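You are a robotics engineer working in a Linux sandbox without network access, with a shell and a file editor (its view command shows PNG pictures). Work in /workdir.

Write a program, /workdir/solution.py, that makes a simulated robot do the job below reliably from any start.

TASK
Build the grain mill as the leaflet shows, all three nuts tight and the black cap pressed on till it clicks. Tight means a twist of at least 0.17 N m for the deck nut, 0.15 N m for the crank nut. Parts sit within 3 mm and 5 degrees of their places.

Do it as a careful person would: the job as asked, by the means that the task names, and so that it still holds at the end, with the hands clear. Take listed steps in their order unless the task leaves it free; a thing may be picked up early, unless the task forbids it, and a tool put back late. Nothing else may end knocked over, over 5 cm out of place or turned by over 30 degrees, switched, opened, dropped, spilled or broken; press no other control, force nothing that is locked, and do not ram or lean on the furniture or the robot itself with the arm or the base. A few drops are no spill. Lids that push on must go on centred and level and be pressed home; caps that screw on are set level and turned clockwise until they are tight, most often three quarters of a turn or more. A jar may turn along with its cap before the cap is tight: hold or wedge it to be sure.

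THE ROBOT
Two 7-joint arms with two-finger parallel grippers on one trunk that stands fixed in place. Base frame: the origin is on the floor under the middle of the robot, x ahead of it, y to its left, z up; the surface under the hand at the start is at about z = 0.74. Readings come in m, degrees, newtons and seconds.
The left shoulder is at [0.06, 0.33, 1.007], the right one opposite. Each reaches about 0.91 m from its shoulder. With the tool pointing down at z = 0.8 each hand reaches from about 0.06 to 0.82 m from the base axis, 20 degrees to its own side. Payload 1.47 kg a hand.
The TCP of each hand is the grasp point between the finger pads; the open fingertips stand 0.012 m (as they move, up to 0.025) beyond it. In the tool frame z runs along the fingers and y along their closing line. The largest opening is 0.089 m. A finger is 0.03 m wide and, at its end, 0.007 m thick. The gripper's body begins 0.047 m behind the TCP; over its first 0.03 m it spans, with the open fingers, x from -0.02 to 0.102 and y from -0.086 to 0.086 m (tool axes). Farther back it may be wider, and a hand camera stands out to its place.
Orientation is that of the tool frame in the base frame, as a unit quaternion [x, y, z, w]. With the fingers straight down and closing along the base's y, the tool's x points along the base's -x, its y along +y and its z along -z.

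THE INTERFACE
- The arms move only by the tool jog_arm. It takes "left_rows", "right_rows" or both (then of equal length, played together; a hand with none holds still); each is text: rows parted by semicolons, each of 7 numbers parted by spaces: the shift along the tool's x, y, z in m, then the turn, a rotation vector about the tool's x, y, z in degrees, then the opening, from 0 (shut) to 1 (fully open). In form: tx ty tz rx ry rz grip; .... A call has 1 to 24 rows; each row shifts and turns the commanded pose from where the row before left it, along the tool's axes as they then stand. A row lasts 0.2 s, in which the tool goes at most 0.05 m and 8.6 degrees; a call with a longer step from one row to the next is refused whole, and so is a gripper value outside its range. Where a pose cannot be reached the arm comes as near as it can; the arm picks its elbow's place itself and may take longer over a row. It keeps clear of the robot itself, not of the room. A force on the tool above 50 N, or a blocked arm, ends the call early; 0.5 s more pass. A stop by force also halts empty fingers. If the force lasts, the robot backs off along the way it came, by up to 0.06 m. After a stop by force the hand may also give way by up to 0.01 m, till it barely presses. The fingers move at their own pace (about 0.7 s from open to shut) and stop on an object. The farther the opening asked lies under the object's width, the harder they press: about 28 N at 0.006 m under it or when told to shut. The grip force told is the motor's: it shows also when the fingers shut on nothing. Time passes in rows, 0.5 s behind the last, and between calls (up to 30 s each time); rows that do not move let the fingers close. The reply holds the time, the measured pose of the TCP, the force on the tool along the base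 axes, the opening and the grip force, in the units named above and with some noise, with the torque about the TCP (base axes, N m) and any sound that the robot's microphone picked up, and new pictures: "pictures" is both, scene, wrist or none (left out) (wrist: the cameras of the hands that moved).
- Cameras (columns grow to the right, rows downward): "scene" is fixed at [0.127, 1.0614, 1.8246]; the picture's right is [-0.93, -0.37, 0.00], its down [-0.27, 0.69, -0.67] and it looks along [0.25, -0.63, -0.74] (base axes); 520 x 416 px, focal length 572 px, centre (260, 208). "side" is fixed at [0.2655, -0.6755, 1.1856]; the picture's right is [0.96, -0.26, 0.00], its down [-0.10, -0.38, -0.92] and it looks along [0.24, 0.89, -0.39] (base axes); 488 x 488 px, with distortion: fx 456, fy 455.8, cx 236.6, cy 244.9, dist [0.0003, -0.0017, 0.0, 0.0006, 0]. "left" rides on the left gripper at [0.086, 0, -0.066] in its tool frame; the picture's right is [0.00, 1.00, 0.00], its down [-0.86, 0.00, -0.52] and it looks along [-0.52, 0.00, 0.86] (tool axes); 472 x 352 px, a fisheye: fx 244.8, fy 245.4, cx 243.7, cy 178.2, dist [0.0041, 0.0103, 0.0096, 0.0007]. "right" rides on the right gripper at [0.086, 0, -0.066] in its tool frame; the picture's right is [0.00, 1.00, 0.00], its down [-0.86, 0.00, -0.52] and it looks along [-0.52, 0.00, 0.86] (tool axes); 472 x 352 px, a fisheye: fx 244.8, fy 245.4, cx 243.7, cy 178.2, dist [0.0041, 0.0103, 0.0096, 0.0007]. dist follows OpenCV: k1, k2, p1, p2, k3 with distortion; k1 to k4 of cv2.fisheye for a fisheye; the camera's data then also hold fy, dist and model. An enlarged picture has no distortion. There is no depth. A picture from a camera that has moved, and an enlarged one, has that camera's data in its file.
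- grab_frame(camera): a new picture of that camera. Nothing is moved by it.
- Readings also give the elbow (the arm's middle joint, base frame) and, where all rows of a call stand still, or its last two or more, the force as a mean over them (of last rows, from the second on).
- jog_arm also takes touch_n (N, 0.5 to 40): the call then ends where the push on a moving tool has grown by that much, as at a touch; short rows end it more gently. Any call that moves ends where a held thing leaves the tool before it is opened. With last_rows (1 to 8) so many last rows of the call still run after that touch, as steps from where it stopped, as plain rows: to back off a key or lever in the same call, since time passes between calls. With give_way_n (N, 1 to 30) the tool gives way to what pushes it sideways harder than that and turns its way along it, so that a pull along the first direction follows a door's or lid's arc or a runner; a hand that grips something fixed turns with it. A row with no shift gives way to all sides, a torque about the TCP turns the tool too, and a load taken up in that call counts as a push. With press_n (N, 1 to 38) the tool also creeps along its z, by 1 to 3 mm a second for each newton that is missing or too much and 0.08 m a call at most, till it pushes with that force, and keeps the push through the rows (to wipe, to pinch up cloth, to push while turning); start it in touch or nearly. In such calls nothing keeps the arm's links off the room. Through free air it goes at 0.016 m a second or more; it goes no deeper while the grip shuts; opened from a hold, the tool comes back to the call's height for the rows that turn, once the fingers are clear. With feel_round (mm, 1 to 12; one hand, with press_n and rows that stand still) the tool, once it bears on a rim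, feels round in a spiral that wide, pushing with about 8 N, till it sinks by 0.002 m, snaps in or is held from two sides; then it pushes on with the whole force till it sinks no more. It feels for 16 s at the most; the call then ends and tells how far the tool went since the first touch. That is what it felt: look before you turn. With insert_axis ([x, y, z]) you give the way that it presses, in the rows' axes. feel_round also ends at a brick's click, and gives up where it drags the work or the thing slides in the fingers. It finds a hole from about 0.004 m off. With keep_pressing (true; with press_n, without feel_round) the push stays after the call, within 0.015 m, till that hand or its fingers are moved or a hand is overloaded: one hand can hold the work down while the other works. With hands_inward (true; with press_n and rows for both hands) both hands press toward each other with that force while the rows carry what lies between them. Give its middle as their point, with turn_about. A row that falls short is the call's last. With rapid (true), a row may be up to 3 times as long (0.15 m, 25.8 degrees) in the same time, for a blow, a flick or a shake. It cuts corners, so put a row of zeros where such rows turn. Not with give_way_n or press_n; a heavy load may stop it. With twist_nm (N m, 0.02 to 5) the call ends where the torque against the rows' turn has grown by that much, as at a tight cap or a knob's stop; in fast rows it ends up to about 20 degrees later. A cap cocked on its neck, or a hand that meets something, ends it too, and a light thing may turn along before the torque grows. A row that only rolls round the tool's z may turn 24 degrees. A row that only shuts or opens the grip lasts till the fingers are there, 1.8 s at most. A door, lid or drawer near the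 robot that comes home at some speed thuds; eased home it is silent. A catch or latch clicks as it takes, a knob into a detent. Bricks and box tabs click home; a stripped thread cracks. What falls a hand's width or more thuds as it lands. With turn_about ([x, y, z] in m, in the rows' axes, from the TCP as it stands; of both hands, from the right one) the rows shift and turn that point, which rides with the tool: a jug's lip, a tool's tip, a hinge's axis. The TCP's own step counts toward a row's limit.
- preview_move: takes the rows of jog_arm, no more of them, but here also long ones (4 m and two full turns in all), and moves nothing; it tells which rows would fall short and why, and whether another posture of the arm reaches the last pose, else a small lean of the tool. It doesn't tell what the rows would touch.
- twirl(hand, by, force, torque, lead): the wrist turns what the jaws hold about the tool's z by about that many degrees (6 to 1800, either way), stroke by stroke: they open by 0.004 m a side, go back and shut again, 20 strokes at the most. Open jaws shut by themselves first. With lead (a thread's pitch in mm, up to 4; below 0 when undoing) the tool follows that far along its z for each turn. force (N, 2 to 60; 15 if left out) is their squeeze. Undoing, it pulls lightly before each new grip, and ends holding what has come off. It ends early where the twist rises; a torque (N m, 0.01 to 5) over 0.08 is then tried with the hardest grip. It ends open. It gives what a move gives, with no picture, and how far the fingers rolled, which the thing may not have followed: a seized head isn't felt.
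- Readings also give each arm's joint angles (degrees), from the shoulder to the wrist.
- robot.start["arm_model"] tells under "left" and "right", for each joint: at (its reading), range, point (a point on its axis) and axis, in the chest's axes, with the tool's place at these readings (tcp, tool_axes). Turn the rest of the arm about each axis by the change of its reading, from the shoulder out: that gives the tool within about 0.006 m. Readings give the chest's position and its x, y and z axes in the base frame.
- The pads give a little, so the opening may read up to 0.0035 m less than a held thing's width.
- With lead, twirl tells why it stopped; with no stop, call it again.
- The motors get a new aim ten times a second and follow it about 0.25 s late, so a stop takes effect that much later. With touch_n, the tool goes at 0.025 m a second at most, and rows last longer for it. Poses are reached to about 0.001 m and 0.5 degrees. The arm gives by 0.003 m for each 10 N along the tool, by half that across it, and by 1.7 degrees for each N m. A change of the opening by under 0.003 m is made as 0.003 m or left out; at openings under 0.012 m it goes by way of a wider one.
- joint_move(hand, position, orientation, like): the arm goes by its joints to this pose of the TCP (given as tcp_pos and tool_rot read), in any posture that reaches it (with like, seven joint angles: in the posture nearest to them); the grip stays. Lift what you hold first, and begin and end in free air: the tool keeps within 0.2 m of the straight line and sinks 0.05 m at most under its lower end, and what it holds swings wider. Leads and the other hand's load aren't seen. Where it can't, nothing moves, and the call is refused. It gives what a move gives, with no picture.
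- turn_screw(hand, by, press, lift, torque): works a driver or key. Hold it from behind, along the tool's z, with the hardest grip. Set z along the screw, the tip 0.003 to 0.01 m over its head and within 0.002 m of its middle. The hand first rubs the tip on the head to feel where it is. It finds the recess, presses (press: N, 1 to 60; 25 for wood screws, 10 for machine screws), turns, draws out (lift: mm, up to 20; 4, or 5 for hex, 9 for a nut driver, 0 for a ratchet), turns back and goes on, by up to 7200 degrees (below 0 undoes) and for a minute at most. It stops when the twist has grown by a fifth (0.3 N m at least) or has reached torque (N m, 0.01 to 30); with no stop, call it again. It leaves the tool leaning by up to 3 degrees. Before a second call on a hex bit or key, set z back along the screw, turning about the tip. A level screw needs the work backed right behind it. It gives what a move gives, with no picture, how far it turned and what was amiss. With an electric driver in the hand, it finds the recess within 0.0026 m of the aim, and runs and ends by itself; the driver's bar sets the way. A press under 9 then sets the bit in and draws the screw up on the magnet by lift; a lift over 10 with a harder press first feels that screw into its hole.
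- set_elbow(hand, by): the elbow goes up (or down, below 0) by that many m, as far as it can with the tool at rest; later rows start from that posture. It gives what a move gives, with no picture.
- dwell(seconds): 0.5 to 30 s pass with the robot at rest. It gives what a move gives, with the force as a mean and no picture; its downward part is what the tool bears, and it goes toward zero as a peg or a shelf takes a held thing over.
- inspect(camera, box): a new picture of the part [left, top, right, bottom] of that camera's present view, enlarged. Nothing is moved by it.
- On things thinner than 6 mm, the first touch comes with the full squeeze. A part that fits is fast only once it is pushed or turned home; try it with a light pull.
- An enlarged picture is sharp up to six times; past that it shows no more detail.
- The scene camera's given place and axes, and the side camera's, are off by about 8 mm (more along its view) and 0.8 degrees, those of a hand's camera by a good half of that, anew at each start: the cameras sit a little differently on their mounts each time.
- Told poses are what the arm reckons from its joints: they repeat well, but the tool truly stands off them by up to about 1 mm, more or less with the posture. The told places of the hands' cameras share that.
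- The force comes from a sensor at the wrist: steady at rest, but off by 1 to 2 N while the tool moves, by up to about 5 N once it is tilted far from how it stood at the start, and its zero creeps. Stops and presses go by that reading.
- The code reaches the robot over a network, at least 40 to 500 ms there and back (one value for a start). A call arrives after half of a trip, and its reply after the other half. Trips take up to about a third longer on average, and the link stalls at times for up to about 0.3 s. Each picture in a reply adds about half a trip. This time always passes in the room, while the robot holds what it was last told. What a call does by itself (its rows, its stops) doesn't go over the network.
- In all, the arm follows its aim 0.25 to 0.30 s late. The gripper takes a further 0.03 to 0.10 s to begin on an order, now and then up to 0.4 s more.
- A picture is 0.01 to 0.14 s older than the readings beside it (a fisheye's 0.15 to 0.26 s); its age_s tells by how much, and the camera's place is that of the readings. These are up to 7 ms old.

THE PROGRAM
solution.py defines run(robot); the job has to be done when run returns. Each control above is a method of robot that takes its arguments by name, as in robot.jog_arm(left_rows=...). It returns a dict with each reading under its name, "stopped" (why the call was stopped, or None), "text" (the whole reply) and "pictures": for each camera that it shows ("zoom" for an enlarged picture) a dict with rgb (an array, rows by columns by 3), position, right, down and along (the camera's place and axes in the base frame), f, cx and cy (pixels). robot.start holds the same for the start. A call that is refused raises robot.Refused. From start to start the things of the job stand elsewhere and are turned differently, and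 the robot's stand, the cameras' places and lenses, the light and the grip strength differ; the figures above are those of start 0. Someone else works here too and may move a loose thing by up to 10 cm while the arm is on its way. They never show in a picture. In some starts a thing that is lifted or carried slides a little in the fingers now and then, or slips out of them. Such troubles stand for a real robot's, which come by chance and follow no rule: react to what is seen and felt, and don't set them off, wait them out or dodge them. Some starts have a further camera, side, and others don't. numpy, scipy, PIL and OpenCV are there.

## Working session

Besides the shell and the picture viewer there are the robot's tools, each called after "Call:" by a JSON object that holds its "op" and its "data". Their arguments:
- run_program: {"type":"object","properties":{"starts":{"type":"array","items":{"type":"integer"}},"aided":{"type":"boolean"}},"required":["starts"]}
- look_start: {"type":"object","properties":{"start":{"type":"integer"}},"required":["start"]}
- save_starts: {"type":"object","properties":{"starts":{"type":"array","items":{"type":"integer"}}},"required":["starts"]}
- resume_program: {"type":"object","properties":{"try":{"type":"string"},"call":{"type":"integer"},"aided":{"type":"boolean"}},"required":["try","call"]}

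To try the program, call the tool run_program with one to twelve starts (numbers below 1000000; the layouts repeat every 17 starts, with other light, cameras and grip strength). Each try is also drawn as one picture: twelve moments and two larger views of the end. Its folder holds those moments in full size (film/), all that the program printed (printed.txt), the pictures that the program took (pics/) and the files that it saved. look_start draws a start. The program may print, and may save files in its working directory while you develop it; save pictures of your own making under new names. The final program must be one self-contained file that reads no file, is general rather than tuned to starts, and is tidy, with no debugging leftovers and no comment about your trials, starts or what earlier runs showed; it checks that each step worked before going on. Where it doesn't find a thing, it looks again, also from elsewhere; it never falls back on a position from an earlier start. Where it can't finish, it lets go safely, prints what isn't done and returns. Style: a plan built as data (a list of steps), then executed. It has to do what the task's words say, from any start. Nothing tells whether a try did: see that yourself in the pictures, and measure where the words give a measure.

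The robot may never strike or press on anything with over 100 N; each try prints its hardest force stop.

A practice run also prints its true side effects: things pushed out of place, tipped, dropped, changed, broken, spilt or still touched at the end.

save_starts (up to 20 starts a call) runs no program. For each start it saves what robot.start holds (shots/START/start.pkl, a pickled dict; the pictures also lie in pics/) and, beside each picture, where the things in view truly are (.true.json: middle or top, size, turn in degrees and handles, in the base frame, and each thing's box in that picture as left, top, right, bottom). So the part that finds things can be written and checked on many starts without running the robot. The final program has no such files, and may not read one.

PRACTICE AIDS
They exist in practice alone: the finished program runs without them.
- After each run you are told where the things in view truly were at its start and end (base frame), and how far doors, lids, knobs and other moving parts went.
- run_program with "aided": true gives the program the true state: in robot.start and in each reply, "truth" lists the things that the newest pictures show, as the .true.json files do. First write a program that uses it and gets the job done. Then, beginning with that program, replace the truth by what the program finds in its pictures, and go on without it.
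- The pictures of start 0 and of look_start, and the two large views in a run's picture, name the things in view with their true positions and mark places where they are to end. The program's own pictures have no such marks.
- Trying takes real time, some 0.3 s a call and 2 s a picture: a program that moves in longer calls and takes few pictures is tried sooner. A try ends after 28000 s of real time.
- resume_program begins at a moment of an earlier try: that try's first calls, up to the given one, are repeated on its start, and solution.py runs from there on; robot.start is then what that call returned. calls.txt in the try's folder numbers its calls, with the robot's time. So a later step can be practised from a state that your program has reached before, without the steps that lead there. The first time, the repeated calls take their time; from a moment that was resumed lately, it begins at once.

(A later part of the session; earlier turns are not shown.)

Call:
{"op": "run_program", "data": {"starts": [112,113,114,115,116]}}

```text
start 112: the program ran to its end; ended at 1719 s after 892 calls; force stops 0; side effects: none; picture: runs/069_start112/film.png
truly, at the start (base frame, m): mill base middle [0.665, -0.008, 0.798], turned -90.0 degrees; notched side panel middle [0.751, 0.322, 0.783], turned -82.0 degrees; plain back panel middle [0.787, 0.327, 0.783], turned -82.0 degrees; notched side panel middle [0.823, 0.332, 0.783], turned -82.0 degrees; meal drawer middle [0.743, 0.158, 0.776], turned 23.0 degrees; spindle bridge middle [0.502, 0.057, 0.75], turned 34.0 degrees; square spindle middle [0.782, -0.19, 0.806], turned -81.0 degrees; gap ring middle [0.458, -0.066, 0.743], turned -112.0 degrees; cone burr middle [0.592, 0.159, 0.75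], turned -136.0 degrees; bearing sleeve middle [0.786, -0.01, 0.765], turned 67.0 degrees; mill deck middle [0.432, 0.19, 0.746], turned 178.0 degrees; ring burr middle [0.578, -0.142, 0.753], turned 57.0 degrees; copper hopper middle [0.683, -0.159, 0.762], turned 89.0 degrees; mill crank middle [0.681, -0.337, 0.766], turned 45.0 degrees; crank grip middle [0.446, -0.253, 0.755], turned -168.0 degrees; deck nut middle [0.523, -0.049, 0.746], turned 173.0 degrees
truly, at the end (base frame, m): mill base middle [0.665, -0.008, 0.798], turned -90.0 degrees; notched side panel middle [0.664, 0.041, 0.795], turned 0.0 degrees; plain back panel middle [0.713, -0.008, 0.795], turned -90.0 degrees; notched side panel middle [0.664, -0.055, 0.795], turned 180.0 degrees; meal drawer middle [0.652, -0.007, 0.794], turned -90.0 degrees; spindle bridge middle [0.664, -0.007, 0.803], turned 90.0 degrees; square spindle middle [0.665, -0.008, 0.857], turned 93.0 degrees; gap ring middle [0.664, -0.008, 0.82], turned 39.0 degrees; cone burr middle [0.665, -0.007, 0.834], turned 1.0 degrees; bearing sleeve middle [0.665, -0.007, 0.87], turned 79.0 degrees; mill deck middle [0.665, -0.008, 0.839], turned 90.0 degrees; ring burr middle [0.665, -0.007, 0.84], turned 11.0 degrees; copper hopper middle [0.665, -0.007, 0.869], turned 89.0 degrees; mill crank middle [0.668, -0.043, 0.92], turned -87.0 degrees; crank grip middle [0.67, -0.08, 0.921], turned 103.0 degrees; deck nut middle [0.617, 0.041, 0.851], turned 170.0 degrees
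fit the back deck nut: the deck nut is no longer where it was
The mill is built.

start 113: the program ran to its end; ended at 1400 s after 855 calls; force stops 0; side effects: none; picture: runs/069_start113/film.png
truly, at the start (base frame, m): mill base middle [0.629, 0.124, 0.798], turned -179.0 degrees; notched side panel middle [0.704, 0.435, 0.783], turned -88.0 degrees; plain back panel middle [0.74, 0.436, 0.783], turned -88.0 degrees; notched side panel middle [0.776, 0.437, 0.783], turned -88.0 degrees; meal drawer middle [0.623, 0.272, 0.776], turned -72.0 degrees; spindle bridge middle [0.411, 0.247, 0.75], turned 178.0 degrees; square spindle middle [0.624, 0.004, 0.806], turned -82.0 degrees; gap ring middle [0.426, 0.135, 0.743], turned -77.0 degrees; cone burr middle [0.49, 0.193, 0.75], turned 97.0 degrees; bearing sleeve middle [0.47, 0.104, 0.765], turned -103.0 degrees; mill deck middle [0.562, 0.448, 0.758], turned -123.0 degrees; ring burr middle [0.474, 0.038, 0.753], turned -108.0 degrees; copper hopper middle [0.528, -0.12, 0.762], turned -20.0 degrees; mill crank middle [0.538, -0.281, 0.766], turned 39.0 degrees; crank grip middle [0.667, -0.139, 0.755], turned 21.0 degrees; deck nut middle [0.377, 0.191, 0.746], turned 83.0 degrees
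truly, at the end (base frame, m): mill base middle [0.629, 0.124, 0.798], turned -179.0 degrees; notched side panel middle [0.678, 0.125, 0.795], turned 91.0 degrees; plain back panel middle [0.63, 0.076, 0.795], turned -179.0 degrees; notched side panel middle [0.581, 0.122, 0.795], turned -89.0 degrees; meal drawer middle [0.629, 0.138, 0.794], turned -179.0 degrees; spindle bridge middle [0.63, 0.124, 0.803], turned -179.0 degrees; square spindle middle [0.629, 0.123, 0.857], turned -173.0 degrees; gap ring middle [0.63, 0.124, 0.82], turned -6.0 degrees; cone burr middle [0.63, 0.123, 0.834], turned 8.0 degrees; bearing sleeve middle [0.628, 0.124, 0.87], turned 178.0 degrees; mill deck middle [0.629, 0.123, 0.839], turned 1.0 degrees; ring burr middle [0.629, 0.124, 0.84], turned -93.0 degrees; copper hopper middle [0.628, 0.124, 0.869], turned 0.0 degrees; mill crank middle [0.592, 0.12, 0.92], turned -175.0 degrees; crank grip middle [0.555, 0.116, 0.919], turned -58.0 degrees; deck nut middle [0.582, 0.075, 0.851], turned 67.0 degrees
fit the cone burr: the cone burr slipped out of the fingers
The mill is built.

start 114: the program ran to its end; ended at 1343 s after 822 calls; force stops 0; side effects: none; picture: runs/069_start114/film.png
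truly, at the start (base frame, m): mill base middle [0.621, 0.039, 0.798], turned -85.0 degrees; notched side panel middle [0.658, 0.362, 0.783], turned -106.0 degrees; plain back panel middle [0.692, 0.353, 0.783], turned -106.0 degrees; notched side panel middle [0.727, 0.343, 0.783], turned -106.0 degrees; meal drawer middle [0.667, 0.206, 0.776], turned 30.0 degrees; spindle bridge middle [0.529, 0.222, 0.75], turned -78.0 degrees; square spindle middle [0.668, -0.115, 0.806], turned -85.0 degrees; gap ring middle [0.737, -0.041, 0.743], turned 50.0 degrees; cone burr middle [0.428, -0.295, 0.75], turned -165.0 degrees; bearing sleeve middle [0.507, -0.157, 0.765], turned -75.0 degrees; mill deck middle [0.41, 0.223, 0.746], turned -88.0 degrees; ring burr middle [0.532, -0.224, 0.753], turned 143.0 degrees; copper hopper middle [0.684, -0.249, 0.762], turned 107.0 degrees; mill crank middle [0.391, 0.046, 0.766], turned -34.0 degrees; crank grip middle [0.474, -0.026, 0.755], turned 93.0 degrees; deck nut middle [0.477, 0.128, 0.746], turned 144.0 degrees
truly, at the end (base frame, m): mill base middle [0.621, 0.039, 0.798], turned -85.0 degrees; notched side panel middle [0.618, 0.087, 0.795], turned -175.0 degrees; plain back panel middle [0.669, 0.042, 0.795], turned 95.0 degrees; notched side panel middle [0.625, -0.01, 0.795], turned -175.0 degrees; meal drawer middle [0.607, 0.036, 0.794], turned -85.0 degrees; spindle bridge middle [0.622, 0.04, 0.803], turned -85.0 degrees; square spindle middle [0.622, 0.037, 0.857], turned -82.0 degrees; gap ring middle [0.621, 0.039, 0.82], turned 56.0 degrees; cone burr middle [0.622, 0.038, 0.834], turned -172.0 degrees; bearing sleeve middle [0.622, 0.037, 0.87], turned 10.0 degrees; mill deck middle [0.622, 0.038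, 0.839], turned -85.0 degrees; ring burr middle [0.622, 0.037, 0.84], turned 163.0 degrees; copper hopper middle [0.622, 0.036, 0.869], turned 96.0 degrees; mill crank middle [0.626, 0.0, 0.919], turned -85.0 degrees; crank grip middle [0.629, -0.036, 0.919], turned 53.0 degrees; deck nut middle [0.673, -0.005, 0.851], turned -135.0 degrees
The mill is built.

start 115: the program ran to its end; ended at 2638 s after 1193 calls; force stops 0; side effects: none; picture: runs/069_start115/film.png
truly, at the start (base frame, m): mill base middle [0.663, 0.154, 0.798], turned -89.0 degrees; notched side panel middle [0.731, 0.444, 0.783], turned -97.0 degrees; plain back panel middle [0.767, 0.44, 0.783], turned -97.0 degrees; notched side panel middle [0.803, 0.436, 0.783], turned -97.0 degrees; meal drawer middle [0.631, 0.331, 0.776], turned -39.0 degrees; spindle bridge middle [0.812, 0.562, 0.75], turned -116.0 degrees; square spindle middle [0.636, -0.046, 0.806], turned -93.0 degrees; gap ring middle [0.445, -0.081, 0.743], turned -5.0 degrees; cone burr middle [0.56, -0.121, 0.75], turned -113.0 degrees; bearing sleeve middle [0.501, 0.024, 0.765], turned 171.0 degrees; mill deck middle [0.482, 0.571, 0.752], turned -134.0 degrees; ring burr middle [0.558, -0.191, 0.753], turned 6.0 degrees; copper hopper middle [0.778, -0.155, 0.762], turned -115.0 degrees; mill crank middle [0.382, -0.121, 0.766], turned -104.0 degrees; crank grip middle [0.473, 0.341, 0.755], turned -78.0 degrees; deck nut middle [0.545, 0.181, 0.746], turned -102.0 degrees
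truly, at the end (base frame, m): mill base middle [0.663, 0.154, 0.798], turned -89.0 degrees; notched side panel middle [0.662, 0.203, 0.795], turned -179.0 degrees; plain back panel middle [0.711, 0.155, 0.795], turned 91.0 degrees; notched side panel middle [0.664, 0.106, 0.795], turned -179.0 degrees; meal drawer middle [0.65, 0.155, 0.794], turned -89.0 degrees; spindle bridge middle [0.663, 0.154, 0.803], turned 91.0 degrees; square spindle middle [0.664, 0.153, 0.857], turned -96.0 degrees; gap ring middle [0.663, 0.154, 0.82], turned -117.0 degrees; cone burr middle [0.663, 0.154, 0.834], turned -95.0 degrees; bearing sleeve middle [0.664, 0.153, 0.87], turned 175.0 degrees; mill deck middle [0.664, 0.154, 0.839], turned 91.0 degrees; ring burr middle [0.664, 0.153, 0.84], turned -67.0 degrees; copper hopper middle [0.664, 0.153, 0.869], turned -89.0 degrees; mill crank middle [0.661, 0.117, 0.92], turned -95.0 degrees; crank grip middle [0.658, 0.08, 0.92], turned -106.0 degrees; deck nut middle [0.712, 0.107, 0.851], turned -172.0 degrees
fit the back panel: the back panel is not all the way down
fit the cap: the cap slipped out of the fingers
fit the cap: no hand can get at the cap
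fit the cap: no hand can get at the cap
fit the cap: no hand can get at the cap
fit the cap: no hand can get at the cap
fit the cap: no hand can get at the cap
fit the cap: no hand can get at the cap
fit the cap: no hand can get at the cap
Not done: fit the cap; point the crank as on the leaflet; point the hopper as on the leaflet

start 116: the program ran to its end; ended at 1521 s after 854 calls; force stops 0; side effects: none; picture: runs/069_start116/film.png
truly, at the start (base frame, m): mill base middle [0.621, 0.152, 0.798], turned -92.0 degrees; notched side panel middle [0.746, 0.474, 0.783], turned -110.0 degrees; plain back panel middle [0.78, 0.462, 0.783], turned -110.0 degrees; notched side panel middle [0.814, 0.449, 0.783], turned -110.0 degrees; meal drawer middle [0.666, 0.316, 0.776], turned 127.0 degrees; spindle bridge middle [0.566, 0.312, 0.75], turned -91.0 degrees; square spindle middle [0.715, 0.012, 0.806], turned -69.0 degrees; gap ring middle [0.5, 0.178, 0.743], turned -19.0 degrees; cone burr middle [0.43, 0.112, 0.75], turned -23.0 degrees; bearing sleeve middle [0.442, -0.11, 0.765], turned -38.0 degrees; mill deck middle [0.405, 0.38, 0.746], turned -28.0 degrees; ring burr middle [0.625, -0.02, 0.753], turned 150.0 degrees; copper hopper middle [0.696, -0.131, 0.762], turned -94.0 degrees; mill crank middle [0.583, -0.138, 0.766], turned -135.0 degrees; crank grip middle [0.42, 0.025, 0.755], turned 122.0 degrees; deck nut middle [0.506, 0.06, 0.746], turned 172.0 degrees
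truly, at the end (base frame, m): mill base middle [0.621, 0.152, 0.798], turned -92.0 degrees; notched side panel middle [0.623, 0.2, 0.795], turned 178.0 degrees; plain back panel middle [0.669, 0.15, 0.795], turned 88.0 degrees; notched side panel middle [0.62, 0.104, 0.795], turned 178.0 degrees; meal drawer middle [0.607, 0.153, 0.794], turned -92.0 degrees; spindle bridge middle [0.622, 0.153, 0.803], turned 88.0 degrees; square spindle middle [0.622, 0.151, 0.857], turned -3.0 degrees; gap ring middle [0.622, 0.152, 0.82], turned -38.0 degrees; cone burr middle [0.622, 0.152, 0.834], turned 0.0 degrees; bearing sleeve middle [0.621, 0.151, 0.87], turned -16.0 degrees; mill deck middle [0.621, 0.152, 0.839], turned 88.0 degrees; ring burr middle [0.621, 0.152, 0.84], turned 163.0 degrees; copper hopper middle [0.621, 0.151, 0.869], turned -90.0 degrees; mill crank middle [0.621, 0.114, 0.919], turned -92.0 degrees; crank grip middle [0.62, 0.077, 0.919], turned 150.0 degrees; deck nut middle [0.668, 0.102, 0.851], turned 167.0 degrees
fit the crank nut: the crank nut slipped out of the fingers
The mill is built.
```

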